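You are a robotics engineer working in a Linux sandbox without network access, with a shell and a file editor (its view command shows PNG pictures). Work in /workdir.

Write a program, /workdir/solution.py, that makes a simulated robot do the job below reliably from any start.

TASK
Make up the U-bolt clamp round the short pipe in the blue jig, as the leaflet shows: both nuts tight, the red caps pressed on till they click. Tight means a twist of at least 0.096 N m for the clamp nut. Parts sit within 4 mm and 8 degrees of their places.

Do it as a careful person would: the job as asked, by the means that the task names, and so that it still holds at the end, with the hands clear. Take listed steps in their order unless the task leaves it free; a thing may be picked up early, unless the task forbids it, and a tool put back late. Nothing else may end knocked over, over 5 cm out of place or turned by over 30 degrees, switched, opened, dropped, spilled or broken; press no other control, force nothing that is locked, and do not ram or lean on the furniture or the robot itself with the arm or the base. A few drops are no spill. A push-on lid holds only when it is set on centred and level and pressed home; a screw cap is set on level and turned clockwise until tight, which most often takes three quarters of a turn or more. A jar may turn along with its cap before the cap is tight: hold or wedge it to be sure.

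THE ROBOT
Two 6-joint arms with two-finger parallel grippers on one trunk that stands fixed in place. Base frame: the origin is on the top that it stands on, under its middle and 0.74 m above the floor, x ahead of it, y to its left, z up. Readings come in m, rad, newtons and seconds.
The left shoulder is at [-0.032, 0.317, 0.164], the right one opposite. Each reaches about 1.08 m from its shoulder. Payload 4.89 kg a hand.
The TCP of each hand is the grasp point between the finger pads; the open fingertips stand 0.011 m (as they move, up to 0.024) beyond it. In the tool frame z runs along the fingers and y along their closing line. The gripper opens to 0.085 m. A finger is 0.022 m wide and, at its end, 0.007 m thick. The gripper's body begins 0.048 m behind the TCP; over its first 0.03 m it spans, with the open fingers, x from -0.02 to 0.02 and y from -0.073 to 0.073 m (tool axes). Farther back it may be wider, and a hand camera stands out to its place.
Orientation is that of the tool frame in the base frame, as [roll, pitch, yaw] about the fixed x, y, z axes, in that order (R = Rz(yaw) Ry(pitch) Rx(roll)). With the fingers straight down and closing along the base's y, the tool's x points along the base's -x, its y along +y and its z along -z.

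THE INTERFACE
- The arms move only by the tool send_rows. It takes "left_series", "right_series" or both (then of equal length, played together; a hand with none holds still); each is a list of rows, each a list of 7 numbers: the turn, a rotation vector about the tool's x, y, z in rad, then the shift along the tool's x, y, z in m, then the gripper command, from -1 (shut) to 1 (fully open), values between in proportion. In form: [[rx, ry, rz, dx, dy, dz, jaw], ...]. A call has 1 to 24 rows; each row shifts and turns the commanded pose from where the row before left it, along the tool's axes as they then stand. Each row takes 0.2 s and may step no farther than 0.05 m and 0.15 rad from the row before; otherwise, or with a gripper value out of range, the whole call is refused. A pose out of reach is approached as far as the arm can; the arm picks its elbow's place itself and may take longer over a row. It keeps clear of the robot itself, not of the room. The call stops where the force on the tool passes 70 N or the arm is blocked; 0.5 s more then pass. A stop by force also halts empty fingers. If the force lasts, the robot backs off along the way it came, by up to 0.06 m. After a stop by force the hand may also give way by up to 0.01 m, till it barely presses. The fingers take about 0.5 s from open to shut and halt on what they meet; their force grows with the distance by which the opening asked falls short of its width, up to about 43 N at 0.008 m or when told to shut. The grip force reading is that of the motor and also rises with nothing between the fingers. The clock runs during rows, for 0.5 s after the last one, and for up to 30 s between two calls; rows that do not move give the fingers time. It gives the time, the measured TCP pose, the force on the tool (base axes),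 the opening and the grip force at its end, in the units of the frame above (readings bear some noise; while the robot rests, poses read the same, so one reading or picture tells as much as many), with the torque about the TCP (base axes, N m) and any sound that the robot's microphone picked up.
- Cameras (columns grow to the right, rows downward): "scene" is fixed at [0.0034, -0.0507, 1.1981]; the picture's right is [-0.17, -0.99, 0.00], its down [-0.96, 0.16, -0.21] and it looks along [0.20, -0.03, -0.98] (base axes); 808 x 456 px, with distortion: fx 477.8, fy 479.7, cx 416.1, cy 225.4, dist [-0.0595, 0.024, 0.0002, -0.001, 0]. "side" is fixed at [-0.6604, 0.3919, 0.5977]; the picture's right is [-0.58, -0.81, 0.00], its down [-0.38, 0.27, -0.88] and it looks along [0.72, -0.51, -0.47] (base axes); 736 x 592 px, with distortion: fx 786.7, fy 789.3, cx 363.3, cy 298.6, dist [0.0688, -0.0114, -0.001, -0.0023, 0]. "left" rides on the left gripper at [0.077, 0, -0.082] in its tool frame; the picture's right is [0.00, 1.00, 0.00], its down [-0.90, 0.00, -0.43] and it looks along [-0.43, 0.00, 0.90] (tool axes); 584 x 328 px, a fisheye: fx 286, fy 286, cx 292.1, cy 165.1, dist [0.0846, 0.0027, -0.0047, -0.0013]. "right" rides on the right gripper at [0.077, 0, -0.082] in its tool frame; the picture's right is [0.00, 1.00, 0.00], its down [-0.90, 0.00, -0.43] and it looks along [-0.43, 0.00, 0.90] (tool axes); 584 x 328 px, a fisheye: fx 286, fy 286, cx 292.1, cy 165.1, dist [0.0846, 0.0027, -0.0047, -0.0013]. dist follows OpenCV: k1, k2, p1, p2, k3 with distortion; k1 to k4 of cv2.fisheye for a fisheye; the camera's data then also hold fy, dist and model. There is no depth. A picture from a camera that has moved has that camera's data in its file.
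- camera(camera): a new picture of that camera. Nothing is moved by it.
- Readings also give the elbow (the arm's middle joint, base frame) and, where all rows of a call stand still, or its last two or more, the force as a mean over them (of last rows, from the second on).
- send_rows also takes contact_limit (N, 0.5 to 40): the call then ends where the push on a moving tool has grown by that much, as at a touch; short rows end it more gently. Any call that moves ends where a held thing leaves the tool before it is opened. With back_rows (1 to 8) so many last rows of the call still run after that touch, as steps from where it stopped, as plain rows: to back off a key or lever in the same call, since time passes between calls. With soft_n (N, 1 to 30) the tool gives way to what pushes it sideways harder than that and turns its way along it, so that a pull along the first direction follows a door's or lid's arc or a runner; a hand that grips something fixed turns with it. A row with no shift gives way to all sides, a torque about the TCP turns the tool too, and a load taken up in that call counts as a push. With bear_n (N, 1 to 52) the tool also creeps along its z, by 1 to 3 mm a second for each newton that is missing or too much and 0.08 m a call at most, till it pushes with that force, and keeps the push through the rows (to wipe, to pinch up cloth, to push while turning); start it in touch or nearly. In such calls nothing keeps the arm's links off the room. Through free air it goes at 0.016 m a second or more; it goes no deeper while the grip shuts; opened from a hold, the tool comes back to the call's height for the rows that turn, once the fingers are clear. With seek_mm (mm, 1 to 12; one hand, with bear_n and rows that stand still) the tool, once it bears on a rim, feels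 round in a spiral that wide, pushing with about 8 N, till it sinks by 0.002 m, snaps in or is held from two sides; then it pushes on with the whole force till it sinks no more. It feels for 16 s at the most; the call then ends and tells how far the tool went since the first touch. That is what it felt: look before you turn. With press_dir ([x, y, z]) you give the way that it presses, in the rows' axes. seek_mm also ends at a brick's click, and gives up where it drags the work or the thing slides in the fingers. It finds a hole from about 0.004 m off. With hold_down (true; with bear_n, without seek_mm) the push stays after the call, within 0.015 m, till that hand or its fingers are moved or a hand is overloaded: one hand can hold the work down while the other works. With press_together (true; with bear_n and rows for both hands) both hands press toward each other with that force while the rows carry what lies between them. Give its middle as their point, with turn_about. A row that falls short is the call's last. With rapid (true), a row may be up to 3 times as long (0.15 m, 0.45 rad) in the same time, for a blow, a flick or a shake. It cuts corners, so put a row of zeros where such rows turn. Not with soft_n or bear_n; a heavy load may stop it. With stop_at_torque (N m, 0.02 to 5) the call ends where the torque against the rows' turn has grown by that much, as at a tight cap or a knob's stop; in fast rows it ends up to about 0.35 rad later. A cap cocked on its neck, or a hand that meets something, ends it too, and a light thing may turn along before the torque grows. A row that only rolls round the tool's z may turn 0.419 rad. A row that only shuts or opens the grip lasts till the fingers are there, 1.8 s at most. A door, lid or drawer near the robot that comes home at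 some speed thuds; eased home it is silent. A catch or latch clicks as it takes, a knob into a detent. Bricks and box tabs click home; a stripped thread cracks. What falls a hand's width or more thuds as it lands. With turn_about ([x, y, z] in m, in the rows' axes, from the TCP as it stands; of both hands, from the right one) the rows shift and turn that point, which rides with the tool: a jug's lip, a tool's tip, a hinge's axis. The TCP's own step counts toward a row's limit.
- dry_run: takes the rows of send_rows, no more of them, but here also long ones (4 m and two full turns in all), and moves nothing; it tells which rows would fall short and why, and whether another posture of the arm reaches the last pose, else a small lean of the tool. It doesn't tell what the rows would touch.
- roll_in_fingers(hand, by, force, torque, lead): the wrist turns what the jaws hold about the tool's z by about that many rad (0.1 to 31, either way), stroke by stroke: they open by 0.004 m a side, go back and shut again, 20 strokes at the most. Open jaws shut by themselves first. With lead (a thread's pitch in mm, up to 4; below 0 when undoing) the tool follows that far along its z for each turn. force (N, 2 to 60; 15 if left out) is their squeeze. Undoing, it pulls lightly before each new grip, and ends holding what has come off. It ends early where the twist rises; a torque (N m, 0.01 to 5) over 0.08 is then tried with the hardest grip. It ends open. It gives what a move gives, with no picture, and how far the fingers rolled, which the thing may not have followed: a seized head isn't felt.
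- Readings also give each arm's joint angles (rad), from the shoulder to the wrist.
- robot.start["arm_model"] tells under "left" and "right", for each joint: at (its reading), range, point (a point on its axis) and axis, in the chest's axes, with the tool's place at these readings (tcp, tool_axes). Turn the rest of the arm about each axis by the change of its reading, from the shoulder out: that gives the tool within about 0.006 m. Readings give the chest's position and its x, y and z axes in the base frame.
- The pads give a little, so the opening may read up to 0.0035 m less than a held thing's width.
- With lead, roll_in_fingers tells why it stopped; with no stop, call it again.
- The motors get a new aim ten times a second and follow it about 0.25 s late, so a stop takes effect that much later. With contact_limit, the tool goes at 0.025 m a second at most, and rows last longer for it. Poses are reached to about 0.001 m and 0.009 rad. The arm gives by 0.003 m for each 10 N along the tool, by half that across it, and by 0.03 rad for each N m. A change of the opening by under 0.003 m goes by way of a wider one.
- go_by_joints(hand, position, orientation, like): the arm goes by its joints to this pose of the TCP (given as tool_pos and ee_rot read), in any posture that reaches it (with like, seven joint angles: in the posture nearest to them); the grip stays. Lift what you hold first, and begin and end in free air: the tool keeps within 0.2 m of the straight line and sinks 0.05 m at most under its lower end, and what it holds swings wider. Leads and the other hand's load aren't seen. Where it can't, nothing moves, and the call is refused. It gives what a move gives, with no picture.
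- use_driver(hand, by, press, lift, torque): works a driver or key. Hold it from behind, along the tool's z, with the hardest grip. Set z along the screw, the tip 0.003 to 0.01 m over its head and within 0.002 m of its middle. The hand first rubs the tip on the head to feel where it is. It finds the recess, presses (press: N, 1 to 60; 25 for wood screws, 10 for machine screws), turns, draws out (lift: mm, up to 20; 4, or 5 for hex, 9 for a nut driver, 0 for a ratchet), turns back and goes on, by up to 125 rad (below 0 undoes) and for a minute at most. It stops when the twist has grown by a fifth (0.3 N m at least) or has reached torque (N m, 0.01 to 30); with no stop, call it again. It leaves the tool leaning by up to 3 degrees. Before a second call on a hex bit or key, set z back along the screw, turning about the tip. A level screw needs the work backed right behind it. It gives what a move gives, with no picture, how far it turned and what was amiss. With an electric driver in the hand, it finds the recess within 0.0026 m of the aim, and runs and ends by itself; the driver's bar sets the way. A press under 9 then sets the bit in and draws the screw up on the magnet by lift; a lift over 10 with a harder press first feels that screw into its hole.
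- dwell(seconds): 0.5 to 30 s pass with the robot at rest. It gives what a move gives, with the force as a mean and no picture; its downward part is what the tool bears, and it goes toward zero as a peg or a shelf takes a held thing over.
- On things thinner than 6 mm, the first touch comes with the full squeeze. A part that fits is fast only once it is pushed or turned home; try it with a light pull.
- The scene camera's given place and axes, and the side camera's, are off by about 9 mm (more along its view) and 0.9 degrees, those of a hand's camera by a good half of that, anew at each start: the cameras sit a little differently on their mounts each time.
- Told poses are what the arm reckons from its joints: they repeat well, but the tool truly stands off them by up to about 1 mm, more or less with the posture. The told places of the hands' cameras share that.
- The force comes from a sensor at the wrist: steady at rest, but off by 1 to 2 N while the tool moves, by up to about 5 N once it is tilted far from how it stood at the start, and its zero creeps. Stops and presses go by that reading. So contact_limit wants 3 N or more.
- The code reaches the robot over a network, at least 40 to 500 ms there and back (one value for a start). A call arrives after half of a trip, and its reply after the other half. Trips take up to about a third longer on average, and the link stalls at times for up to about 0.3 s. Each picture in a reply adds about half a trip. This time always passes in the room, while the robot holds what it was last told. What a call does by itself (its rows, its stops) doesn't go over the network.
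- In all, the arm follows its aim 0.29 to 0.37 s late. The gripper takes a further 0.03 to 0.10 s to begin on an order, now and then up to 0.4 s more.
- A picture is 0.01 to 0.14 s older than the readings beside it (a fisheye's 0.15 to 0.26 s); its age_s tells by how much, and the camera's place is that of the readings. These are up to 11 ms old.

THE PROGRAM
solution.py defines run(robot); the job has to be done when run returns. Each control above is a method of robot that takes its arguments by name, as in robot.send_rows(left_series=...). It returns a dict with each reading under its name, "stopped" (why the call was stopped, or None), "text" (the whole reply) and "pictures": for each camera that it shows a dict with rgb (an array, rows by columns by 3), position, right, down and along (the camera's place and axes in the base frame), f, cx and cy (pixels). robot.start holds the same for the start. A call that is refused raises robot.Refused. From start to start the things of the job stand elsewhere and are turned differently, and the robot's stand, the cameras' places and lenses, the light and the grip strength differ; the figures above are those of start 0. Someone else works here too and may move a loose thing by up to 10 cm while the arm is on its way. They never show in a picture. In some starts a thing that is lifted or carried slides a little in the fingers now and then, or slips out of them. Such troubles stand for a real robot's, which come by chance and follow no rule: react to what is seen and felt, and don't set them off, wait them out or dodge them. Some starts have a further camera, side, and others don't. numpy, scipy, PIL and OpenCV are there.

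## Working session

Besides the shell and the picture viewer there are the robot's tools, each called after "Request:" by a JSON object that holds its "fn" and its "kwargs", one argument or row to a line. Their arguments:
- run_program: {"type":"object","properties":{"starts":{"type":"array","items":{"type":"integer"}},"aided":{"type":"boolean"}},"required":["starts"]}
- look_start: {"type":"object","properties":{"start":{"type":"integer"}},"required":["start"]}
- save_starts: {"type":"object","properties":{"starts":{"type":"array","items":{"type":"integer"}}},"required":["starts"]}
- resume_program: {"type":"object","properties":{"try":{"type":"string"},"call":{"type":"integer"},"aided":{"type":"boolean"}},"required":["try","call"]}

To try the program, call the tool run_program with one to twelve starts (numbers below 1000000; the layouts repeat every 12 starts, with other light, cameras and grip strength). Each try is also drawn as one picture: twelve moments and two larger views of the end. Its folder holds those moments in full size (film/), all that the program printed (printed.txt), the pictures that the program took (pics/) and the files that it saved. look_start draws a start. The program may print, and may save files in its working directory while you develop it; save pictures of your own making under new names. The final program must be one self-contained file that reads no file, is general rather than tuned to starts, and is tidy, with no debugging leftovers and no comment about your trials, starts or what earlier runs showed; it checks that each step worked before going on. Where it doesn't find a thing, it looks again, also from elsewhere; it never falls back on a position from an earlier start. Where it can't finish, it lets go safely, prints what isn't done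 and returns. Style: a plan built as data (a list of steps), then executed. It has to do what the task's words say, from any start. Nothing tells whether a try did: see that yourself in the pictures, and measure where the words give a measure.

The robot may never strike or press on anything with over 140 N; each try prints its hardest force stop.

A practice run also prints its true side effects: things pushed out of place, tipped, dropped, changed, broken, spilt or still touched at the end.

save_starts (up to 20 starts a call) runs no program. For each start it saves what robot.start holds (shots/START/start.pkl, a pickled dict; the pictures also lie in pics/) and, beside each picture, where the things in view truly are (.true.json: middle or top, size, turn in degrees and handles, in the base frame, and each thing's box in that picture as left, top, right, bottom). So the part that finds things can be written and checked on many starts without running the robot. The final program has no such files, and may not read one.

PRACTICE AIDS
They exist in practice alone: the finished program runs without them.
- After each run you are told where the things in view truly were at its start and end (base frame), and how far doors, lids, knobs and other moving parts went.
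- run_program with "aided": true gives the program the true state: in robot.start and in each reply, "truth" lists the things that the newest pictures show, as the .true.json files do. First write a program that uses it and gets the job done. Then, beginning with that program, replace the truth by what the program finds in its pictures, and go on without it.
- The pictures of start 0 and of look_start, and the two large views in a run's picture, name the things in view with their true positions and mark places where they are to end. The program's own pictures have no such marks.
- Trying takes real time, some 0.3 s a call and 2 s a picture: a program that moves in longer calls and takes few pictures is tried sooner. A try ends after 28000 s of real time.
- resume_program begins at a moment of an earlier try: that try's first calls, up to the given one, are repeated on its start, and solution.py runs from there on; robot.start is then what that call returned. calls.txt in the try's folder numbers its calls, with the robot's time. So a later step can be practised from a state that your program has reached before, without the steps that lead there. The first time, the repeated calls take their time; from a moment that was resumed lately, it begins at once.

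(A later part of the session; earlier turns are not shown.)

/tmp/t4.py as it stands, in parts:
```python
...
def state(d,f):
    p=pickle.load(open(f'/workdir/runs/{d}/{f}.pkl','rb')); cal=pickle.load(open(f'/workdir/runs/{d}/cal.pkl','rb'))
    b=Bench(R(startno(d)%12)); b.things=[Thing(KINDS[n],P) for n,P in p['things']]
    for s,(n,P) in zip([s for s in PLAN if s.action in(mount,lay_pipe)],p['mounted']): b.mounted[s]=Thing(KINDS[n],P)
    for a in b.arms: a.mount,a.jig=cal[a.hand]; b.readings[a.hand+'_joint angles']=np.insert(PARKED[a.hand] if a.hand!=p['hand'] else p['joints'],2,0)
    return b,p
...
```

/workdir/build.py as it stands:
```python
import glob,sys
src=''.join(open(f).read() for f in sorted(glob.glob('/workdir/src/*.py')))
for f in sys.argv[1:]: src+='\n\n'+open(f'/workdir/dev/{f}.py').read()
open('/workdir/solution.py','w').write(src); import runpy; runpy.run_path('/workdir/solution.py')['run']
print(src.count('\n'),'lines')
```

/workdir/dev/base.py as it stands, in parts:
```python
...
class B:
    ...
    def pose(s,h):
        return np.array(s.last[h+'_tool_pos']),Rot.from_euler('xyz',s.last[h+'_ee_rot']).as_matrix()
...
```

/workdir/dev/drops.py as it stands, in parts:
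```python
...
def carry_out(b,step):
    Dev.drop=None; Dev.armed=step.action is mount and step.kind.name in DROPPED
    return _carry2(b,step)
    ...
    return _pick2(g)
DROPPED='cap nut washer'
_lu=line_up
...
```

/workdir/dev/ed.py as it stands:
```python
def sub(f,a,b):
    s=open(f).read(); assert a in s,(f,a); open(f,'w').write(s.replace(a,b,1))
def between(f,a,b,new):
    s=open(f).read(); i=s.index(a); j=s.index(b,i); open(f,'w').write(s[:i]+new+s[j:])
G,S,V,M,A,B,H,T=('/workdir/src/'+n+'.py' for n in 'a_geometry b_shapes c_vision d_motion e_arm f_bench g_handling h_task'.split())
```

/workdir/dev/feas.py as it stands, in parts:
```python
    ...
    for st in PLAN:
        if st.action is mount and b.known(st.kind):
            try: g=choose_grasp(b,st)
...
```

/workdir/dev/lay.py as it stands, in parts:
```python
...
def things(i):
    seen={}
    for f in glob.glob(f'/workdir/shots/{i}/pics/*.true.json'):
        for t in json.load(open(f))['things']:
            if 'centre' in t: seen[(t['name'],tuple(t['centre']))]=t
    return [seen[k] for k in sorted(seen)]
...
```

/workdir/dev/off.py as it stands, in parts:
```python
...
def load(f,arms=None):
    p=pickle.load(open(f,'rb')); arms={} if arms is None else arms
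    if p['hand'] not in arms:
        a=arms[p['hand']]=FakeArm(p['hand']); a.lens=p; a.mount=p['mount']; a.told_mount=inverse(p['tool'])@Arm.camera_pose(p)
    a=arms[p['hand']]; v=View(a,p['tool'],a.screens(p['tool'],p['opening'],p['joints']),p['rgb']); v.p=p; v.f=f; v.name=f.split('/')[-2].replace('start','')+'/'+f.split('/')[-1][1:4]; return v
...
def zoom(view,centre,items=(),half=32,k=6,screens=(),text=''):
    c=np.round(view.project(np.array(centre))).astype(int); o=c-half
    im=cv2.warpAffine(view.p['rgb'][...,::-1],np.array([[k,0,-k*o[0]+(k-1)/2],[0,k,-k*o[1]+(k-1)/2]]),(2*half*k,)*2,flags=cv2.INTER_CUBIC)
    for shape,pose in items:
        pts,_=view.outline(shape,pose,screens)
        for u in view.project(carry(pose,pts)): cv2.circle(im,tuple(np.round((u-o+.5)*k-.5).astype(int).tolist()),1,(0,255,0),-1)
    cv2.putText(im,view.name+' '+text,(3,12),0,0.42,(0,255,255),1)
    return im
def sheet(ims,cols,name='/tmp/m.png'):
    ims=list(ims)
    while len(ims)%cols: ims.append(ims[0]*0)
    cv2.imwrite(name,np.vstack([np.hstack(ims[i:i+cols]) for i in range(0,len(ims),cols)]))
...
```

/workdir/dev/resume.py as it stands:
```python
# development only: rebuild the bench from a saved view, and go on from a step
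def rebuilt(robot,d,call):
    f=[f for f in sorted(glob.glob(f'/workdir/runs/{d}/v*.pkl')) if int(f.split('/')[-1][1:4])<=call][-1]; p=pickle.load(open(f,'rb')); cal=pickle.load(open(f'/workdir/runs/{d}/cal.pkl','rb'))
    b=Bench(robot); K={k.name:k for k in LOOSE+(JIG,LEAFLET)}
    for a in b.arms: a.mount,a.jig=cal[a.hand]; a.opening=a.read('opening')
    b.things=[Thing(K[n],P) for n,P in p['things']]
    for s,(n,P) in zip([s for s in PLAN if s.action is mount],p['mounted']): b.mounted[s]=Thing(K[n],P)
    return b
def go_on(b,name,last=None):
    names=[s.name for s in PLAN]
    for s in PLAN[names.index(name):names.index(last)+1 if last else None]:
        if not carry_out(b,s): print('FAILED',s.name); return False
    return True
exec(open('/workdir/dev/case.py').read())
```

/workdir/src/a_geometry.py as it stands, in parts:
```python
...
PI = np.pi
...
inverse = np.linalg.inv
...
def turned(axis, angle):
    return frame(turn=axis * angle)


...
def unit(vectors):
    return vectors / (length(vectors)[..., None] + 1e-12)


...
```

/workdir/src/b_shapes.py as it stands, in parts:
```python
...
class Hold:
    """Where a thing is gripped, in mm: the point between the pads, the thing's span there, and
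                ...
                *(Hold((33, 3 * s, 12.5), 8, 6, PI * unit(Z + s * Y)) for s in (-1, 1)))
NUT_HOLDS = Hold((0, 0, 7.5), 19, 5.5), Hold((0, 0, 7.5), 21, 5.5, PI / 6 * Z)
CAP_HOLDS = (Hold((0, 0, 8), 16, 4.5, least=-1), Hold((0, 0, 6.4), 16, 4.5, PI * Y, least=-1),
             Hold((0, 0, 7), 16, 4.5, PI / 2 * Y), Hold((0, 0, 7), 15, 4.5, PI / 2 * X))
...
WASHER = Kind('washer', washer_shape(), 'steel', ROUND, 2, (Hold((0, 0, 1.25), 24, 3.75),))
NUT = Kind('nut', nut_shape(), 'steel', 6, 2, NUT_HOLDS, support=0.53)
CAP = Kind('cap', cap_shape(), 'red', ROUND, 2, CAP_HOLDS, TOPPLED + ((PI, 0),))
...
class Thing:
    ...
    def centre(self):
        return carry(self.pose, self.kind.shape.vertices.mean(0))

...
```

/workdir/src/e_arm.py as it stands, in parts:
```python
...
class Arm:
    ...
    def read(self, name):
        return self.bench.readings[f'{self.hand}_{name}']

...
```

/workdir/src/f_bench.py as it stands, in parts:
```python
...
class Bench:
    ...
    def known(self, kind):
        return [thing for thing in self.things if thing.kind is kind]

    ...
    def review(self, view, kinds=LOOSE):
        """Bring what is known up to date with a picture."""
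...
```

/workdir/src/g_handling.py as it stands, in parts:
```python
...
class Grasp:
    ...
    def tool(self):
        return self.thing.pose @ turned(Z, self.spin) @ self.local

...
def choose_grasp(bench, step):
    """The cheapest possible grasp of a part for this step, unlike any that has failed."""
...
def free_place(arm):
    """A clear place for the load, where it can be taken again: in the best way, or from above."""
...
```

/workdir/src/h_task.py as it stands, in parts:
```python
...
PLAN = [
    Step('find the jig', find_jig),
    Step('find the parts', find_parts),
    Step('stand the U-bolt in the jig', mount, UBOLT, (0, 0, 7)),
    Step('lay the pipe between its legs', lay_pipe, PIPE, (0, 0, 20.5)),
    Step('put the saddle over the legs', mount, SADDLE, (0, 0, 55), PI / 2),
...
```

```bash
cd /workdir && cat src/c_vision.py; sed -n 1,119p src/b_shapes.py
```

```text
# ---------------------------------------------------------------- seeing

CELL, TILE, DIRECTIONS = 1.5 * MM, 54, 8
MAP_CORNER, MAP_CELLS = np.array([-0.24, -0.72]), np.array([600, 920])


class Sight:
    """What a hand's camera takes in from one pose of the hand."""

    def __init__(self, arm, tool, screens):
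        self.arm, self.lens, self.tool, self.screens = arm, arm.lens, tool, screens

    @property
    def eye(self):
        return carry(self.tool, self.arm.mount[:3, 3])

    def spread(self, angle):
        """How far from the picture's middle a ray at this angle falls, in focal lengths."""
        k = np.append(self.lens.get('dist', []), np.zeros(5))
        if self.lens.get('model') == 'fisheye':
            return angle * np.polyval([k[3], k[2], k[1], k[0], 1], angle ** 2)
        slope = np.tan(angle)
        return slope * np.polyval([k[4], k[1], k[0], 1], slope ** 2)

    def project(self, points):
        local = carry(inverse(self.tool @ self.arm.mount), points)
        aside = length(local[..., :2]) + 1e-12
        scale = self.spread(np.arctan2(aside, local[..., 2]).clip(0, 1.4)) / aside
        focus = self.lens['f'], self.lens.get('fy', self.lens['f'])
        return local[..., :2] * scale[..., None] * focus + (self.lens['cx'], self.lens['cy'])

    def shows(self, points, screens=(), border=3):
        pixels = self.project(points)
        seen = ((pixels > border) & (pixels + border < self.lens['rgb'].shape[1::-1])).all(-1)
        seen[seen] = ~screened(points[seen], self.eye, [*self.screens, *screens])
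        return seen

    def displays(self, thing, screens, share):
        """Whether this share of the thing's outline is in sight, and not too far aslant."""
        shape, pose = thing.kind.shape, thing.pose
        seen = self.shows(carry(pose, shape.outline(carry(inverse(pose), self.eye))[0]), screens)
        steep = max(unit(self.eye - point)[2] for point in (thing.centre, pose[:3, 3]))
        close_up = not thing.kind.large and length(self.eye - thing.centre) < 0.19
        return seen.sum() > share * len(seen) and steep > (0.53 if close_up else 0.7)

    def covers(self, spots, screens=(), radius=0.02):
        """Which spots of the bench show whole, and not too far aslant to make out a part."""
        rims = (spots[:, None] + circle(0.01 * Z, radius, count=4)).reshape(-1, 3)
        whole = self.shows(rims, screens).reshape(-1, 4).all(1)
        return whole & (unit(self.eye - spots)[:, 2] > 0.74)


class View(Sight):
    """A picture from a hand's camera."""

    def __init__(self, arm, tool, screens, rgb):
        super().__init__(arm, tool, screens)
        self.rgb = cv2.GaussianBlur(rgb.astype(np.float32), (0, 0), 0.7)
        self.slopes = np.gradient(self.rgb, axis=(1, 0))
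        self.grain = np.percentile(length(np.hypot(*self.slopes)), 40)
        self.grey = np.median(self.rgb[:len(rgb) * 2 // 3].reshape(-1, 3), axis=0)

    def outline(self, shape, pose, screens=()):
        """The shape's visible edge points, and the edges' normals in the picture."""
        points, tangents = shape.outline(carry(inverse(pose), self.eye))
        seen = self.shows(carry(pose, points), screens)
        points, tangents = points[seen], tangents[seen]
        run = self.project(carry(pose, points + MM * tangents)) - self.project(carry(pose, points))
        return points, unit(run[:, ::-1] * (1, -1))

    def coloured(self, kind, pose, screens=()):
        """Whether the picture has the kind's colour just inside its outline."""
        points, _ = self.outline(kind.shape, pose, screens)
        if not len(points):
            return False
        inside = carry(pose, 0.8 * points + 0.2 * kind.shape.edges[:, :3].mean(0))
        patch = sampled(self.rgb, self.project(inside)[None])[0]
        return tinted(kind.colour, *(np.median(patch, axis=0) + 4) / (self.grey + 4))

    def matches(self, shape, pose, reach, screens=()):
        """For each edge point, the nearest clear edge of the picture within reach (pixels)."""
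        points, normals = self.outline(shape, pose, screens)
        if not len(points):
            return points, normals, normals, np.zeros(0)
        pixels = self.project(carry(pose, points))
        steps = np.arange(-reach - 0.5, reach + 0.51, 0.5)
        grid = pixels[:, None] + steps[:, None] * normals[:, None]
        right, down = (sampled(slope, grid, cv2.INTER_CUBIC) for slope in self.slopes)
        cos, sin = normals.T[..., None, None]
        slope, askew = length(right * cos + down * sin), length(right * sin - down * cos)[:, 1:-1]
        before, peak, after = slope[:, :-2], slope[:, 1:-1], slope[:, 2:]
        offset = steps[1:-1] + (before - after) / np.minimum(before - 2 * peak + after, -1e-6) / 4
        strength = np.where((peak >= before) & (peak >= after) & (peak > askew), peak, 0)
        best = np.arange(len(points)), (strength * np.exp(-(steps[1:-1] / reach) ** 2)).argmax(1)
        weights = (strength ** 2 / (strength ** 2 + 2 * askew ** 2 + (2.5 * self.grain) ** 2))[best]
        return points, normals, pixels + offset[best].clip(-9, 9)[:, None] * normals, weights

    def gleam(self, shape, poses, seen=slice(None)):
        """For each pose, how clearly the shape's bars show as light streaks with darker sides."""
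        bars = shape.bars[seen]
        points, ahead = carry(poses, bars[:, :3]), carry(poses, bars[:, :3] + bars[:, 3:6])
        across = unit(np.cross(ahead - points, self.eye - points))
        light = np.array([sampled(self.rgb, self.project(points + aside * MM * across))[..., :2]
                          for aside in (-7, 7, -2.5, 0, 2.5)]).mean(-1) + 8
        contrast = np.log(light[2:].mean(0) / light[:2].max(0)).clip(-0.05)
        return (contrast / (np.abs(contrast) + 0.15)).mean(-1)

    def bulge(self, pose):
        """How much lighter a pipe at this pose shows along its middle than along its sides."""
        spine, axis = carry(pose, PIPE.shape.bars[:, :3]), pose[:3, 0]
        across = unit(np.cross(axis, self.eye - spine)) * PIPE.width / 2
        skin = np.array([spine + np.sin(angle) * across + np.cos(angle) * np.cross(across, axis)
                         for angle in (-1, 1, -0.4, 0, 0.4)])
        light = sampled(self.rgb, self.project(skin)).mean(-1) + 8
        return np.percentile(np.log(light[2:].mean(0) / light[:2].mean(0)), 25).clip(-0.2, 0.35)

    def gapes(self, top):
        """Whether a standing cap shows its dark mouth at its top."""
        middle, rim = sampled(self.rgb, self.project([circle(top, 0.0025), circle(top, 0.007)]))
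        return np.median(middle[:, 0]) < 0.72 * np.percentile(rim[:, 0], 80)

    def edge_map(self, screens):
        """How clear an edge each cell of the bench top shows, for each direction of edge."""
        ticks = [low + np.arange(1.5, count, 4) * CELL for low, count in zip(MAP_CORNER, MAP_CELLS)]
        coarse = np.stack(np.meshgrid(*ticks, [0.0], indexing='ij'), -1)[:, :, 0]
        seen = self.shows(coarse.reshape(-1, 3), screens).reshape(coarse.shape[:2])
        pixels, seen = (cv2.resize(part.astype(np.float32), None, fx=4, fy=4)
                        for part in (self.project(coarse), seen))
        plan = cv2.GaussianBlur(sampled(self.rgb, pixels), (0, 0), 0.6)
        slope_x, slope_y = np.gradient(plan, axis=(0, 1))
        xx, xy, yy = (np.einsum('ijk,ijk->ij', a, b) for a, b in
                      ((slope_x, slope_x), (slope_x, slope_y), (slope_y, slope_y)))
        layers = []
        for angle in np.arange(DIRECTIONS) * PI / DIRECTIONS:
            along = xx * np.cos(angle) ** 2 + xy * np.sin(2 * angle) + yy * np.sin(angle) ** 2
            clear = (xx + yy - 3 * along).clip(0) / (xx + yy + (2 * self.grain) ** 2)
            clear = np.where(seen > 0.9, clear, 0.1).astype(np.float32)
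            layers.append((clear + cv2.dilate(clear, np.ones((3, 3)))) / 2)
        return sliding_window_view(np.array(layers), (TILE, TILE), axis=(1, 2))

    def proposals(self, edge_map, shape, poses, tiles):
        """Shifted copies of these poses where the shape matches the map, the best first."""
        found, eye = [], self.eye
        steep = unit(eye - tiles)[:, 2]
        for tile in tiles[(self.shows(tiles, border=-40) & (steep > 0.62)) | (steep > 0.8)]:
            scores = []
            for pose in (moved(pose, tile) for pose in poses):
                points, tangents = shape.outline(carry(inverse(pose), eye))
                rays = carry(pose, [points, points + MM * tangents]) - eye
                stretch = -eye[2] / rays[..., 2:]
                spots, ahead = (eye + rays * stretch)[..., :2]
                layer = np.round(np.arctan2(*(ahead - spots).T[::-1]) * DIRECTIONS / PI).astype(int)
                cells = np.round((spots - MAP_CORNER) / CELL - TILE / 2).clip(0, MAP_CELLS - TILE)
                scores.append(edge_map[(layer % DIRECTIONS, *cells.astype(int).T)].sum(0)
                              / (len(spots) + 1))
            best, choice = np.max(scores, 0), np.argmax(scores, 0)
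            for cell in np.argwhere((best > 0.3) & (best == cv2.dilate(best, np.ones((9, 9))))):
                shift = np.append((cell - TILE / 2) * CELL / np.append(stretch, 1).mean(), 0)
                found.append((best[tuple(cell)], moved(poses[choice[tuple(cell)]], tile + shift)))
        taken = []
        for _, pose in sorted(found, key=lambda find: -find[0])[:80]:
            if all(length(pose[:3, 3] - place) > 0.005 for place in taken):
                taken.append(pose[:3, 3])
                yield pose


def sampled(image, pixels, method=cv2.INTER_LINEAR):
    return cv2.remap(image, pixels.astype(np.float32), None, method,
                     borderMode=cv2.BORDER_REPLICATE)


def misfit(view, pose, matches):
    points, normals, targets, _ = matches
    return ((view.project(carry(pose, points)) - targets) * normals).sum(1)


def support(view, pose, matches):
    """The share of a shape's edges that were found where they should be."""
    hits = matches[3] * (np.abs(misfit(view, pose, matches)) < 1)
    return hits.sum() / (len(hits) + 2)


def fit(view, shape, guess, slack, screens=(), axes=np.eye(3), reaches=(4, 2.5, 1.5)):
    """The pose near the guess that best lays the shape's edges on the picture's edges.

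    slack gives the likely error of the guess along and about the axes; 0 holds it.
    Returns the pose and its support.
    """
    spans = np.diag(slack)[:, np.nonzero(slack)[0]]
    state = np.zeros(spans.shape[1])

    def posed(values):
        return moved(guess, axes @ (spans @ values)[:3], axes @ (spans @ values)[3:])

    def errors(values):
        return np.append(misfit(view, posed(values), found) * found[3], 0.2 * values)

    for reach in reaches:
        found = view.matches(shape, posed(state), reach, screens)
        state = least_squares(errors, state, loss='cauchy', f_scale=reach / 3, max_nfev=8).x
    return posed(state), support(view, posed(state), found)


def best_fit(view, shape, guesses, slack, *args, **options):
    best = guesses[0], 0.0
    for guess in guesses:
        best = max(best, fit(view, shape, guess, slack, *args, **options), key=lambda f: f[1])
        if best[1] > 0.85:
            break
    return best


def around(pose, radius):
    """The pose, and four more that are shifted a little to each side."""
    return [pose] + [moved(pose, shift) for shift in circle(0 * Z, radius, count=4)]


def fit_resting(view, thing, screens, leaning):
    kind, guess = thing.kind, thing.pose
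    spin = 0 if kind.folds == ROUND and abs(guess[2, 2]) > 0.9 else 0.005 / kind.radius
    twists = [spin * Z, *circle(0 * Z, 0.1, count=4 * leaning)]
    starts = around(guess, 0.003) + [moved(guess, turn=twist) for twist in twists]
    slack = [0.004, 0.004, 0.002 * leaning, 0.15 * leaning, 0.15 * leaning, spin]
    pose, backing = best_fit(view, kind.shape, starts, slack, screens)
    if kind is PIPE:
        backing += 0.4 * view.bulge(pose)
    if kind is CAP and abs(pose[2, 2]) > 0.9:
        backing *= view.gapes(Thing(kind, pose).centre + 0.007 * Z) != thing.upright
    return Thing(kind, pose, backing * (1 if view.coloured(kind, pose, screens) else 0.6))


def fit_fallen(views, thing, solids):
    """Find how a bent bar lies by ever finer random trials: flat, unless something props it up.

    One view is enough to keep track of it, but it takes two that agree to count as a find.
    """
    def refined(pose, freedom):
        def varied(trial):
            return moved(pose @ to_middle, *trial) @ inverse(to_middle)

        for spread in 0.87 ** np.arange(16):
            trials = RANDOM.normal(0, spread, (120, 2, 3)) * [[0.005], [0.13]] * freedom
            poses = np.array([varied(trial) for trial in trials])
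            gaps = solid_distances(carry(poses, spine), [*solids, beyond(-Z, 0)]).min(-1)
            scores = np.mean([view.gleam(kind.shape, poses, seen) for view, seen in sights], 0)
            scores -= 60 * (0.005 - gaps).clip(0).mean(-1)
            pose = varied(trials[scores.argsort()[-8:]].mean(0))
        return pose

    kind = thing.kind
    spine, to_middle = kind.shape.bars[:, :3], frame(kind.shape.vertices.mean(0))
    sights = [(view, view.shows(carry(thing.pose, spine) + 0.008 * Z, solids)) for view in views]
    sights = [(view, seen) for view, seen in sights
              if seen.mean() > 0.6 and unit(view.eye - thing.centre)[2] > 0.7][-5:]
    if len(sights) < 2:
        glimpse = views[-1].gleam(kind.shape, thing.pose[None])[0]
        return replace(thing, support=min(glimpse, 0.7 * kind.support))
    pose = refined(thing.pose, 1)
    middle = carry(pose, to_middle[:3, 3]) * (1, 1, 0)
    flat = frame(middle, np.arctan2(pose[1, 2], pose[0, 2]) * Z) @ kind.resting(PI / 2)
    if solid_distances(carry(flat, spine), solids).min() > 0.003:
        pose = refined(flat @ turned(Z, PI * (pose[2, 0] > 0)), [X + Y, Z])
    backing = sorted(view.gleam(kind.shape, pose[None], seen)[0] for view, seen in sights)[-2]
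    return Thing(kind, pose, backing)


def sighting(view, shape, guess):
    """The edges of a thing that stands within a few centimetres of the guess."""
    place = guess[:3, 3]
    poses = [moved(guess, -place, yaw * Z) for yaw in np.linspace(-0.08, 0.08, 9)]
    guesses = list(view.proposals(view.edge_map(()), shape, poses, place[None]))[:2] + [guess]
    pose, _ = best_fit(view, shape, guesses, [0.01, 0.01, 0.005, 0, 0, 0.03], reaches=(5, 3, 2))
    return view.matches(shape, pose, 2)


def adjust_mount(arm, views, shape, guess):
    """Fit the camera's mount and a fixed thing's pose to several views; returns that pose."""
    def apply(state):
        arm.mount = arm.told_mount @ frame(0.004 * state[:3], 0.007 * state[3:6])
        return moved(guess, (*0.02 * state[6:8], 0), 0.05 * state[8] * Z)

    def errors(state):
        pose = apply(state)
        misfits = [misfit(view, pose, edges) * edges[3] for view, edges in zip(views, found)]
        return np.concatenate(misfits + [0.5 * state])

    state, found = np.zeros(9), [sighting(view, shape, guess) for view in views]
    for reach in (3, 2, 1.5, 1.5):
        state = least_squares(errors, state, loss='soft_l1', f_scale=0.4).x
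        pose = apply(state)
        found = [view.matches(shape, pose, reach) for view in views]
    if min(support(view, pose, edges) for view, edges in zip(views, found)) < 0.35:
        arm.mount = arm.told_mount
        raise Setback(f'the views from the {arm.hand} hand disagree')
    return pose


# ---------------------------------------------------------------- the things

class Shape:
    """What a thing looks like: its edges, its round bars and the solids that it fills.

    Of a dull thing, only the edges that lie on its silhouette can be seen.
    """

    def __init__(self, dull=False):
        self.dull = dull
        self.edges = np.zeros((0, 6))
        self.bars = np.zeros((0, 7))
        self.vertices = self.cores = np.zeros((0, 3))
        self.solids = []

    def line(self, start, end, spacing=4):
        self.edges = np.vstack([self.edges, self.spaced(start, end, spacing)])
        return self

    @staticmethod
    def spaced(start, end, spacing):
        run = np.subtract(end, start, dtype=float)
        count = max(2, round(length(run) / spacing))
        points = start + run * np.linspace(0, 1, count + 2)[1:-1, None]
        return np.hstack([points * MM, np.tile(unit(run), (count, 1))])

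    def loop(self, points, spacing=4):
        for start, end in zip(points, np.roll(points, 1, axis=0)):
            self.line(start, end, spacing)
        return self

    def rectangle(self, xs, ys, z, spacing=4):
        return self.loop(corners(xs, ys, [z])[[0, 1, 3, 2]], spacing)

    def ring(self, centre, radius, axis=Z, count=20):
        points = circle(centre, radius, axis, count)
        tangents = unit(np.cross(axis, points - centre))
        self.edges = np.vstack([self.edges, np.hstack([points * MM, tangents])])
        return self

    def solid(self, points):
        self.vertices = np.vstack([self.vertices, points * MM])
        inner = [share * points + (1 - share) * points.mean(0) for share in (0.4, 0.8)]
        self.cores = np.vstack([self.cores, np.vstack(inner) * MM])
        self.solids.append(hull(points * MM))
        return self

    def box(self, xs, ys, zs):
        return self.solid(corners(xs, ys, zs))

    def rod(self, start, end, radius, sides=12):
        axis = unit(np.subtract(end, start, dtype=float))
        return self.solid(np.vstack([circle(at, radius, axis, sides) for at in (start, end)]))

    def bar(self, start, end, radius, spacing=4):
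        spine = self.spaced(start, end, spacing)
        for side in (-1, 1):
            self.bars = np.vstack([self.bars, np.insert(spine, 6, side * radius * MM, axis=1)])
        return self.rod(start, end, radius)

    def solids_at(self, pose):
        return [faces @ inverse(pose) for faces in self.solids]

    def outline(self, eye):
        """Points and directions of the edges that show from the eye (in the shape's frame)."""
        spine, axis, radius = self.bars[:, :3], self.bars[:, 3:6], self.bars[:, 6:]
        across = np.cross(axis, eye - spine)
        lean = (radius / length(across)[:, None]).clip(-1, 1)
        rim = np.sqrt(1 - lean ** 2) * unit(across) + lean * np.cross(unit(across), axis)
        edges = np.vstack([self.edges, np.hstack([spine + radius * rim, axis])])
        edges = edges[~screened(edges[:, :3], eye, self.solids)]
        if self.dull:
            edges = edges[~screened(edges[:, :3], 2 * edges[:, :3] - eye, self.solids, 0.1 * MM)]
        return edges[:, :3], edges[:, 3:]


def circle(centre, radius, axis=Z, count=12):
    first = Y if abs(axis[0]) > 0.9 else unit(X - axis[0] * axis)
    angles = np.arange(count)[:, None] * 2 * PI / count
    return centre + radius * (np.cos(angles) * first + np.sin(angles) * np.cross(axis, first))


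def jig_shape():
    shape = Shape().box((-42, 42), (-56, 56), (0, 8)).box((-12, 12), (-78, 78), (0, 4))
    for s in (-1, 1):
        shape.line((42 * s, -56, 8), (42 * s, 56, 8)).line((-12, 78 * s, 4), (12, 78 * s, 4))
        shape.line((-14, 46 * s, 58), (14, 46 * s, 58), 3).ring((0, 68 * s, 8), 5, count=12)
        shape.line((36 * s, -12, 20.5), (36 * s, 12, 20.5))
        shape.box((-14, 14), (23.3 * s, 46 * s), (8, 58)).box((8 * s, 36 * s), (-12, 12), (8, 20.5))
        for r in (-1, 1):
            shape.line((12 * r, 56 * s, 8), (42 * r, 56 * s, 8))
            shape.line((12 * r, 56 * s, 4), (12 * r, 78 * s, 4))
            shape.line((14 * r, 23.3 * s, 58), (14 * r, 46 * s, 58), 3)
            shape.line((8 * s, 12 * r, 20.5), (36 * s, 12 * r, 20.5))
    return shape


def leaflet_shape():
    shape = Shape().line((0, -210, 2), (0, 210, 2), 10)
    for y in (-210, 210):
        shape.line((0, y, 2), (46, y, 68), 4)
    return shape.solid(np.vstack([corners((0, 193), (-210, 210), [0]),
                                  corners((183, 193), (-210, 210), [265])]))


def holder_shape():
    shape = Shape(dull=True).box((-35, 35), (-60, 60), (0, 6))
    shape.rectangle((-35, 35), (-60, 60), 0).rectangle((-35, 35), (-60, 60), 6)
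    return shape.box((-14, 14), (22, 46), (6, 51)).box((-14, 14), (-46, -22), (6, 51))


def board_shape():
    shape = Shape().rectangle((-30, 30), (-58, 58), 15).box((-30, 30), (-58, 58), (0, 15))
    shape.rectangle((-30, 30), (-58, 58), 0)
    return shape.rod((0, -28, 15), (0, -28, 26), 9).rod((0, 28, 15), (0, 28, 26), 9)
```

```bash
cd /workdir && for r in $(ls runs | cut -d_ -f1 | sort -u); do if [ $r -ge 20 ]; then n=$(ls -d runs/${r}_* | wc -l); d=$(grep -l "DROPPED=" runs/${r}_*/solution.py | wc -l); echo "$r n=$n forced=$d $(cat runs/${r}_*/printed.txt | grep -o "the [A-Za-z-]* slipped" | sort | uniq -c | tr -s ' \n' ' ')"; fi; done; grep -n -E "DROP|SETBACK|GRASP" runs/051_start70/log.txt | cut -c1-160 | sed -n '1,40p'
```

```text
024 n=8 forced=0  2 the U-bolt slipped 
025 n=1 forced=0 
026 n=1 forced=0 
027 n=1 forced=0 
028 n=4 forced=0 
029 n=1 forced=0  1 the U-bolt slipped 
030 n=6 forced=0  1 the pipe slipped 1 the saddle slipped 
031 n=3 forced=3  4 the pipe slipped 1 the saddle slipped 2 the washer slipped 
032 n=1 forced=0 
033 n=1 forced=0 
034 n=3 forced=3  4 the saddle slipped 2 the washer slipped 
035 n=1 forced=1  2 the cap slipped 2 the nut slipped 3 the washer slipped 
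036 n=4 forced=4  4 the U-bolt slipped 1 the pipe slipped 1 the saddle slipped 
037 n=4 forced=4  6 the U-bolt slipped 4 the pipe slipped 3 the saddle slipped 
038 n=12 forced=0  1 the U-bolt slipped 2 the cap slipped 1 the nut slipped 3 the saddle slipped 
039 n=1 forced=0 
040 n=1 forced=0 
041 n=1 forced=0 
042 n=1 forced=0 
043 n=1 forced=0 
044 n=1 forced=0  1 the cap slipped 
045 n=1 forced=0 
046 n=12 forced=0  4 the pipe slipped 
047 n=1 forced=0 
048 n=1 forced=0 
049 n=1 forced=0 
050 n=10 forced=0  1 the U-bolt slipped 1 the pipe slipped 
051 n=6 forced=6  4 the cap slipped 9 the nut slipped 1 the pipe slipped 14 the washer slipped 
052 n=1 forced=0 
053 n=1 forced=0 
108:GRASP U-bolt left 0 plain roomy [260. 151.  88.] [-0.  0. -1.]
149:GRASP pipe left 0 plain roomy [401. 317.  34.] [ 0.  0. -1.]
188:GRASP saddle right 0 relay roomy [ 55. 115.  32.] [-0.07 -0.28 -0.96]
219:GRASP saddle right 0 plain roomy [112.  83.  33.] [ 0. -0. -1.]
260:GRASP washer right 0 plain roomy [ 231. -222.   47.] [ 0. -0. -1.]
283:DROP washer [ 41. -71. 158.]
285:SETBACK the washer slipped out of the fingers
289:GRASP washer left 0 plain roomy [ 209. -273.   47.] [ 0.  0. -1.]
331:GRASP washer left 0 plain roomy [242. -96.  24.] [-0. -0. -1.]
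354:DROP washer [ -0. -28. 146.]
356:SETBACK the washer slipped out of the fingers
366:GRASP washer left 0 plain roomy [274. -13.  24.] [ 0. -0. -1.]
404:GRASP nut left 0 plain roomy [ 101. -110.   26.] [ 0. -0. -1.]
426:DROP nut [-19.  -3. 150.]
428:SETBACK the nut slipped out of the fingers
430:GRASP nut left 0 plain roomy [ 259. -117.   26.] [ 0. -0. -1.]
490:GRASP nut left 0 plain roomy [ 179. -206.   26.] [ 0.  0. -1.]
498:SETBACK the nut is not where it was seen
560:SETBACK not to be seen: nut
574:GRASP nut left 0 plain roomy [ 180. -200.   26.] [-0. -0. -1.]
592:SETBACK the fingers did not close squarely on the nut
611:GRASP nut left 0 plain roomy [ 179. -199.   26.] [ 0.  0. -1.]
628:SETBACK the fingers did not close squarely on the nut
690:SETBACK not to be seen: nut
710:GRASP nut right 0 relay roomy [ 193. -195.   27.] [-0.28  0.06 -0.96]
714:SETBACK the nut is not where it was seen
738:GRASP nut right 0 relay tight [ 191. -205.   27.] [-0.38  0.01 -0.92]
749:SETBACK the nut lies too near the robot for this grasp
753:GRASP nut right 0 relay tight [ 196. -199.   26.] [-0.56  0.01 -0.83]
769:SETBACK the fingers did not close squarely on the nut
787:GRASP nut left 0 plain tight [ 188. -200.   26.] [-0. -0. -1.]
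797:SETBACK the nut is not where it was seen
810:GRASP nut left 0 plain roomy [ 189. -199.   26.] [ 0.  0. -1.]
827:SETBACK the fingers met something over the nut
```

```bash
cd /workdir && cat > /tmp/e.py <<'E'
exec(open('dev/ed.py').read())
sub(S,"NUT_HOLDS = Hold((0, 0, 7.5), 19, 5.5), Hold((0, 0, 7.5), 21, 5.5, PI / 6 * Z)\n",
"""NUT_HOLDS = (Hold((0, 0, 7.5), 19, 5.5), Hold((0, 0, 7.5), 21, 5.5, PI / 6 * Z),
             Hold((0, 0, 5), 21, 5.5, unit(X + Y + Z) * 2 * PI / 3))
""")
sub(S,"NUT_HOLDS, support=0.53)","NUT_HOLDS, ((PI / 2, PI / 2),), support=0.53)")
for f in ('dev/resume.py',): sub(f,'s.action is mount','s.action in (mount,lay_pipe)')
sub('dev/feas.py','st.action is mount','st.action in (mount,lay_pipe)')
sub('dev/drops.py','step.action is mount','step.action in (mount,lay_pipe)')
E
python /tmp/e.py; sed -n '482,500p' runs/051_start70/log.txt | cut -c1-200; ls runs/051_start70/v3[0-9]*.pkl | head -30 | xargs -n1 basename | tr '\n' ' '; cat /tmp/sv.py
```

```text
    keep v336 cap [110.  -26.6] 0.84 err 0.6
    keep v336 cap [  22.1 -109.1] 0.83 err 0.9
#338 follow<travel<search l 573.6 cpu59 [300.9  69.2 199.3] F [0.5, -0.3, -0.6] op 0.0032 0.0  
#339 look search<fetch<mount
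    keep v339 holder [260.7 151.2] 0.95 err 0.7
    keep v339 pipe rest [199.7 291.1] 0.82 err 1.1
    scan v339 nut [ 178.7 -205.6] 0.56 err 7.0
#340 jaws<may_descend<choose_grasp l 576.3 cpu60 [301.   69.1 199.2] F [0.7, -0.4, -0.3] op 0.036 0.0  
GRASP nut left 0 plain roomy [ 179. -206.   26.] [ 0.  0. -1.]
#343 follow<travel<come_down l 579.9 cpu60 [ 178.1 -205.1  150. ] F [1.0, 0.4, -0.2] op 0.036 0.1  
#344 look come_down<pick_up<pick_up
    keep v344 washer board [ 219.5 -248.9] 0.87 err 1.0
    keep v344 nut [ 179.5 -203.6] 0.35 err 4.8
#346 feel<come_down<pick_up l 585.6 cpu60 [ 178.7 -203.9   70.4] F [1.0, 0.3, 0.1] op 0.036 0.0  
#347 look come_down<pick_up<pick_up
    keep v347 nut [ 182.3 -202.6] 0.28 err 3.9
SETBACK the nut is not where it was seen
#348 jaws<release<back_off l 587.6 cpu60 [ 178.7 -203.9   70.5] F [0.8, 0.3, -0.2] op 0.036 0.0  
#350 glide<withdraw<back_off l 590.5 cpu60 [ 179.1 -203.6  149.6] F [0.8, 0.3, -0.8] op 0.036 0.1  
v302_come_down.pkl v305_come_down.pkl v318_insert.pkl v326_inspect.pkl v328_search.pkl v331_search.pkl v333_search.pkl v336_search.pkl v339_search.pkl v344_come_down.pkl v347_come_down.pkl v352_search.pkl v355_search.pkl v358_search.pkl v360_search.pkl v364_search.pkl v367_search.pkl v371_search.pkl v375_search.pkl v378_search.pkl v381_search.pkl v384_search.pkl v391_search.pkl v394_search.pkl v398_search.pkl exec(open('/workdir/dev/off.py').read())
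ims=[]
for a in sys.argv[1:]:
    d,n=a.split(':'); v=load(glob.glob(f'/workdir/runs/{d}/v{int(n):03d}*')[0]); ims.append(v.p['rgb'][...,::-1].copy())
sheet(ims,2)
```

```bash
cd /workdir && python /tmp/sv.py 051_start70:344 051_start70:347; cat > /tmp/t5.py <<'E'
__name__='x'; exec(open('/tmp/t4.py').read())
d='051_start70'
b,p=state(d,'v339_search'); b.tumbled.add(NUT)
for f in ('v339_search','v344_come_down','v347_come_down'):
    v=load(f'/workdir/runs/{d}/{f}.pkl'); b.review(v); print(f,[(t.centre,t.pose[:3,2],t.support) for t in b.known(NUT)],[(t['centre'],t['tilt'],t['yaw']) for t in v.p['truth'] if t['name']=='clamp nut'])
for k in range(6):
    st=[s for s in PLAN if s.kind is NUT][1]
    g=choose_grasp(b,st); a=g.arm; print(d,a.hand,g.final,g.hold,g.tool[:3,2],g.tool[:3,3])
    if g.final: break
    b.things.remove(g.thing); a.grasp=g; a.load=Thing(NUT,g.thing.pose@turned(Z,g.spin)); a.grip=inverse(g.local)
    P=free_place(a); a.load=None; b.things.append(Thing(NUT,P)); print('   ->',P[:3,2],P[:3,3])
E
OMP_NUM_THREADS=1 python /tmp/t5.py
```

```text
v339_search [(array([0.207, 0.184, 0.009]), array([0.944, 0.331, 0.   ]), np.float64(0.6748815159463357))] [([0.189, -0.003, 0.091], 1, 151.0), ([0.181, -0.199, 0.01], 90, -133.0)]
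v344_come_down [(array([0.207, 0.184, 0.009]), array([0.944, 0.331, 0.   ]), np.float64(0.6748815159463357))] [([0.189, -0.003, 0.091], 1, 151.0), ([0.181, -0.199, 0.01], 90, -133.0)]
v347_come_down [(array([0.207, 0.184, 0.009]), array([0.944, 0.331, 0.   ]), np.float64(0.6748815159463357))] [([0.189, -0.003, 0.091], 1, 151.0), ([0.181, -0.199, 0.01], 90, -133.0)]Traceback (most recent call last):
  File "/tmp/t5.py", line 8, in <module>
    g=choose_grasp(b,st); a=g.arm; print(d,a.hand,g.final,g.hold,g.tool[:3,2],g.tool[:3,3])
  File "/workdir/src/g_handling.py", line 93, in choose_grasp
    raise Setback(f'neither hand can get at the {step.kind.name}')
x.Setback: neither hand can get at the nut
```

View /tmp/m.png

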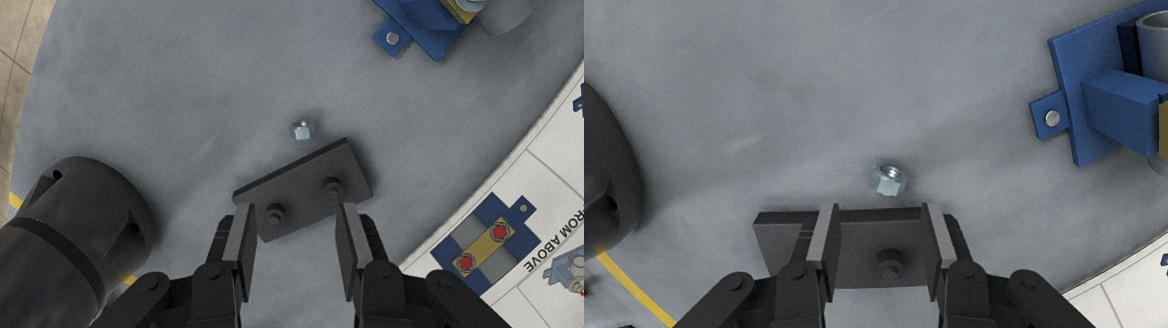

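```bash
cd /workdir && cat > /tmp/t5.py <<'E'
__name__='x'; exec(open('/tmp/t4.py').read())
d='051_start70'; ims=[]
for f in sorted(glob.glob(f'runs/{d}/v*.pkl')):
    n=int(f.split('/')[-1][1:4])
    if not 326<n<430: continue
    b,p=state(d,f.split('/')[-1][:-4]); b.tumbled.add(NUT); b.things=[t for t in b.things if t.kind is not NUT]
    v=load('/workdir/'+f); b.review(v); T=[t for t in v.p['truth'] if t['name']=='clamp nut' and t['centre'][2]<.02]
    print(n,[(t.centre[:2],round(t.pose[2,2]),round(t.support,2),round(np.degrees(np.arctan2(t.pose[1,2],t.pose[0,2])))) for t in b.known(NUT)],[(t['centre'],t['tilt'],t['yaw']) for t in T])
    for t in b.known(NUT): ims.append(zoom(v,t.centre,[(NUT.shape,t.pose)],half=28,k=4,text=f'{t.support:.2f}'))
sheet(ims,5)
E
OMP_NUM_THREADS=1 python /tmp/t5.py
```

```text
328 [] [([0.181, -0.199, 0.01], 90, -133.0)]
331 [(array([ 0.352, -0.027]), 0, np.float64(0.91), -91)] [([0.181, -0.199, 0.01], 90, -133.0)]
333 [(array([ 0.182, -0.243]), 0, np.float64(0.72), -25)] [([0.181, -0.199, 0.01], 90, -133.0)]
336 [(array([ 0.126, -0.365]), 0, np.float64(0.59), 20)] [([0.181, -0.199, 0.01], 90, -133.0)]
339 [(array([0.207, 0.184]), 0, np.float64(0.67), 19)] [([0.181, -0.199, 0.01], 90, -133.0)]
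344 [] [([0.181, -0.199, 0.01], 90, -133.0)]
347 [] [([0.181, -0.199, 0.01], 90, -133.0)]
352 [(array([ 0.142, -0.066]), 0, np.float64(0.7), 1)] [([0.181, -0.199, 0.01], 90, -133.0)]
355 [(array([ 0.435, -0.295]), 0, np.float64(0.65), -107)] [([0.181, -0.199, 0.01], 90, -133.0)]
358 [(array([0.223, 0.127]), 0, np.float64(0.58), 31)] [([0.181, -0.199, 0.01], 90, -133.0)]
360 [] [([0.181, -0.199, 0.01], 90, -133.0)]
364 [] [([0.181, -0.199, 0.01], 90, -133.0)]
367 [] [([0.181, -0.199, 0.01], 90, -133.0)]
371 [(array([ 0.475, -0.277]), 0, np.float64(0.93), 94)] [([0.181, -0.199, 0.01], 90, -133.0)]
375 [(array([0.224, 0.129]), 0, np.float64(0.62), 18)] [([0.181, -0.199, 0.01], 90, -133.0)]
378 [(array([0.363, 0.044]), 0, np.float64(0.79), -177)] [([0.181, -0.199, 0.01], 90, -133.0)]
381 [(array([ 0.161, -0.226]), 0, np.float64(0.95), -92)] [([0.181, -0.199, 0.01], 90, -133.0)]
384 [(array([0.363, 0.012]), 0, np.float64(0.89), -178)] [([0.181, -0.199, 0.01], 90, -133.0)]
391 [(array([ 0.082, -0.07 ]), 0, np.float64(0.75), 9)] [([0.181, -0.199, 0.01], 90, -133.0)]
394 [(array([0.085, 0.344]), 0, np.float64(0.77), 108)] [([0.181, -0.199, 0.01], 90, -133.0)]
398 [] [([0.181, -0.199, 0.01], 90, -133.0)]
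401 [(array([0.052, 0.019]), 0, np.float64(0.76), -158)] [([0.181, -0.199, 0.01], 90, -133.0)]
404 [(array([ 0.446, -0.297]), 0, np.float64(0.65), -107)] [([0.181, -0.199, 0.01], 90, -133.0)]
413 [] [([0.181, -0.199, 0.01], 90, -133.0)]
416 [(array([ 0.179, -0.199]), 0, np.float64(0.59), -41)] [([0.181, -0.199, 0.01], 90, -133.0)]
```

View /tmp/m.png

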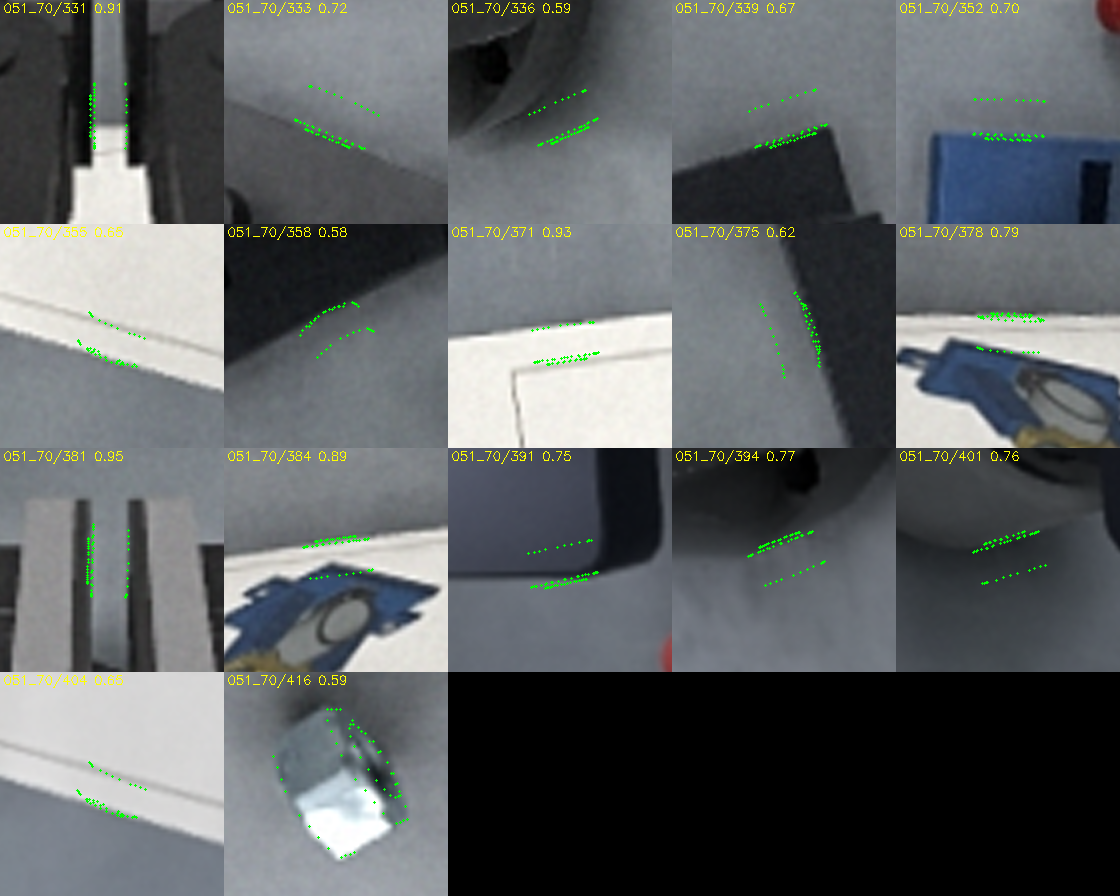

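```bash
cd /workdir && cat > /tmp/e.py <<'E'
exec(open('dev/ed.py').read())
sub(S,"""NUT_HOLDS = (Hold((0, 0, 7.5), 19, 5.5), Hold((0, 0, 7.5), 21, 5.5, PI / 6 * Z),
             Hold((0, 0, 5), 21, 5.5, unit(X + Y + Z) * 2 * PI / 3))
""","NUT_HOLDS = Hold((0, 0, 7.5), 19, 5.5), Hold((0, 0, 7.5), 21, 5.5, PI / 6 * Z)\n")
sub(S,"NUT_HOLDS, ((PI / 2, PI / 2),), support=0.53)","NUT_HOLDS, support=0.53)")
sub('dev/drops.py',"DROPPED='cap nut washer'","DROPPED='cap'")
E
python /tmp/e.py; (OMP_NUM_THREADS=1 python dev/feas.py 0 1 2 3 4 5 > /tmp/f1.txt &  OMP_NUM_THREADS=1 python dev/feas.py 6 7 8 9 10 11 > /tmp/f2.txt; wait); cat /tmp/f1.txt /tmp/f2.txt | cut -c1-330; python build.py harness drops
```

```text
0 3s [5, 5] ['pipe rest'] U-bolt:l2 tilt0.2 [-15.  -0.  79.] [0.207 0.146]-> | pipe:l2 | saddle:r2 tilt0.2 [-2. -0. 32.] [0.001 0.165]->[0.112 0.108] | washer:r2 | washer:l2 | nut:l2 | nut:l2 tilt0.3 [ 2. -0. 27.] [ 0.131 -0.323]->[ 0.137 -0.267] | cap:l2 | cap:l2
1 11s [5, 5] [] U-bolt:r2 | pipe:l2 | saddle:r2 | washer:l2 | washer:l2 | nut:l2 | nut:r2 tight | cap:l2 tight tilt0.0 [ 4. -0. 27.] [ 0.148 -0.006]->[0.212 0.033] | cap:l2 tight tilt0.2 [-4. -0. 28.] [ 0.107 -0.029]->[ 0.112 -0.117]
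2 3s [5, 5] [] U-bolt:r2 | pipe:r2 tilt0.4 [19. -0. 44.] [0.084 0.049]->[ 0.312 -0.042] | saddle:r2 | washer:l2 | washer:l2 | nut:r2 | nut:r2 | cap:r2 | cap:r2
3 2s [5, 5] [] U-bolt:l2 tilt0.2 [-15.  -0.  79.] [0.229 0.18 ]-> | pipe:r2 | saddle:l2 | washer:r2 | washer:r2 | nut:r2 | nut:l2 | cap:r2 | cap:r2
4 2s [5, 5] [] U-bolt:r2 | pipe:r2 | saddle:r2 | washer:l2 | washer:l2 | nut:l2 | nut:l2 | cap:r2 | cap:l2
5 5s [5, 5] [] U-bolt:l2 | pipe:r2 tight tilt0.4 [23. -0. 44.] [0.027 0.094]->[0.112 0.108] | saddle:l2 | washer:l2 | washer:l2 | nut:r2 | nut:l2 tight tilt0.3 [ 2. -0. 27.] [ 0.067 -0.058]->[ 0.112 -0.117] | cap:r2 | cap:l2
6 4s [5, 5] [] U-bolt:l2 tilt0.2 [-15.  -0.  79.] [0.285 0.073]-> | pipe:r2 | saddle:r2 | washer:r2 | washer:r2 | nut:l2 | nut:l2 tight tilt0.2 [-5. -0. 28.] [-0.019 -0.347]->[ 0.112 -0.192] | cap:r2 | cap:l2 tight
7 3s [5, 5] [] U-bolt:l2 tilt0.2 [-15.  -0.  79.] [0.287 0.115]-> | pipe:l2 | saddle:r2 | washer:r2 | washer:r2 | nut:r2 | nut:r2 tilt0.2 [-1. -0. 26.] [-0.018 -0.178]->[ 0.112 -0.142] | cap:r2 | cap:l2 tight
8 2s [5, 5] [] U-bolt:r2 | pipe:l2 | saddle:r2 | washer:l2 | washer:l2 | nut:l2 | nut:l2 tight | cap:r2 | cap:l2
9 2s [5, 5] [] U-bolt:r2 | pipe:l2 | saddle:r2 | washer:l2 | washer:l2 | nut:l2 | nut:l2 | cap:r2 | cap:r2
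10 6s [5, 5] [] U-bolt:l2 | pipe:l2 | saddle:r2 tilt0.3 [-4. -0. 32.] [0.054 0.109]->[0.112 0.083] | washer:r2 | washer:l2 | nut:r2 | nut:r2 | cap:r2 | cap:l2 tight tilt0.0 [-6. -0. 27.] [ 0.11  -0.026]->[ 0.137 -0.117]
11 2s [5, 5] [] U-bolt:r2 | pipe:r2 tilt0.2 [33. -0. 28.] [0.04  0.274]->[0.112 0.208] | saddle:l2 | washer:l2 | washer:l2 | nut:r2 | nut:r2 | cap:l2 | cap:l2
2068 lines
```

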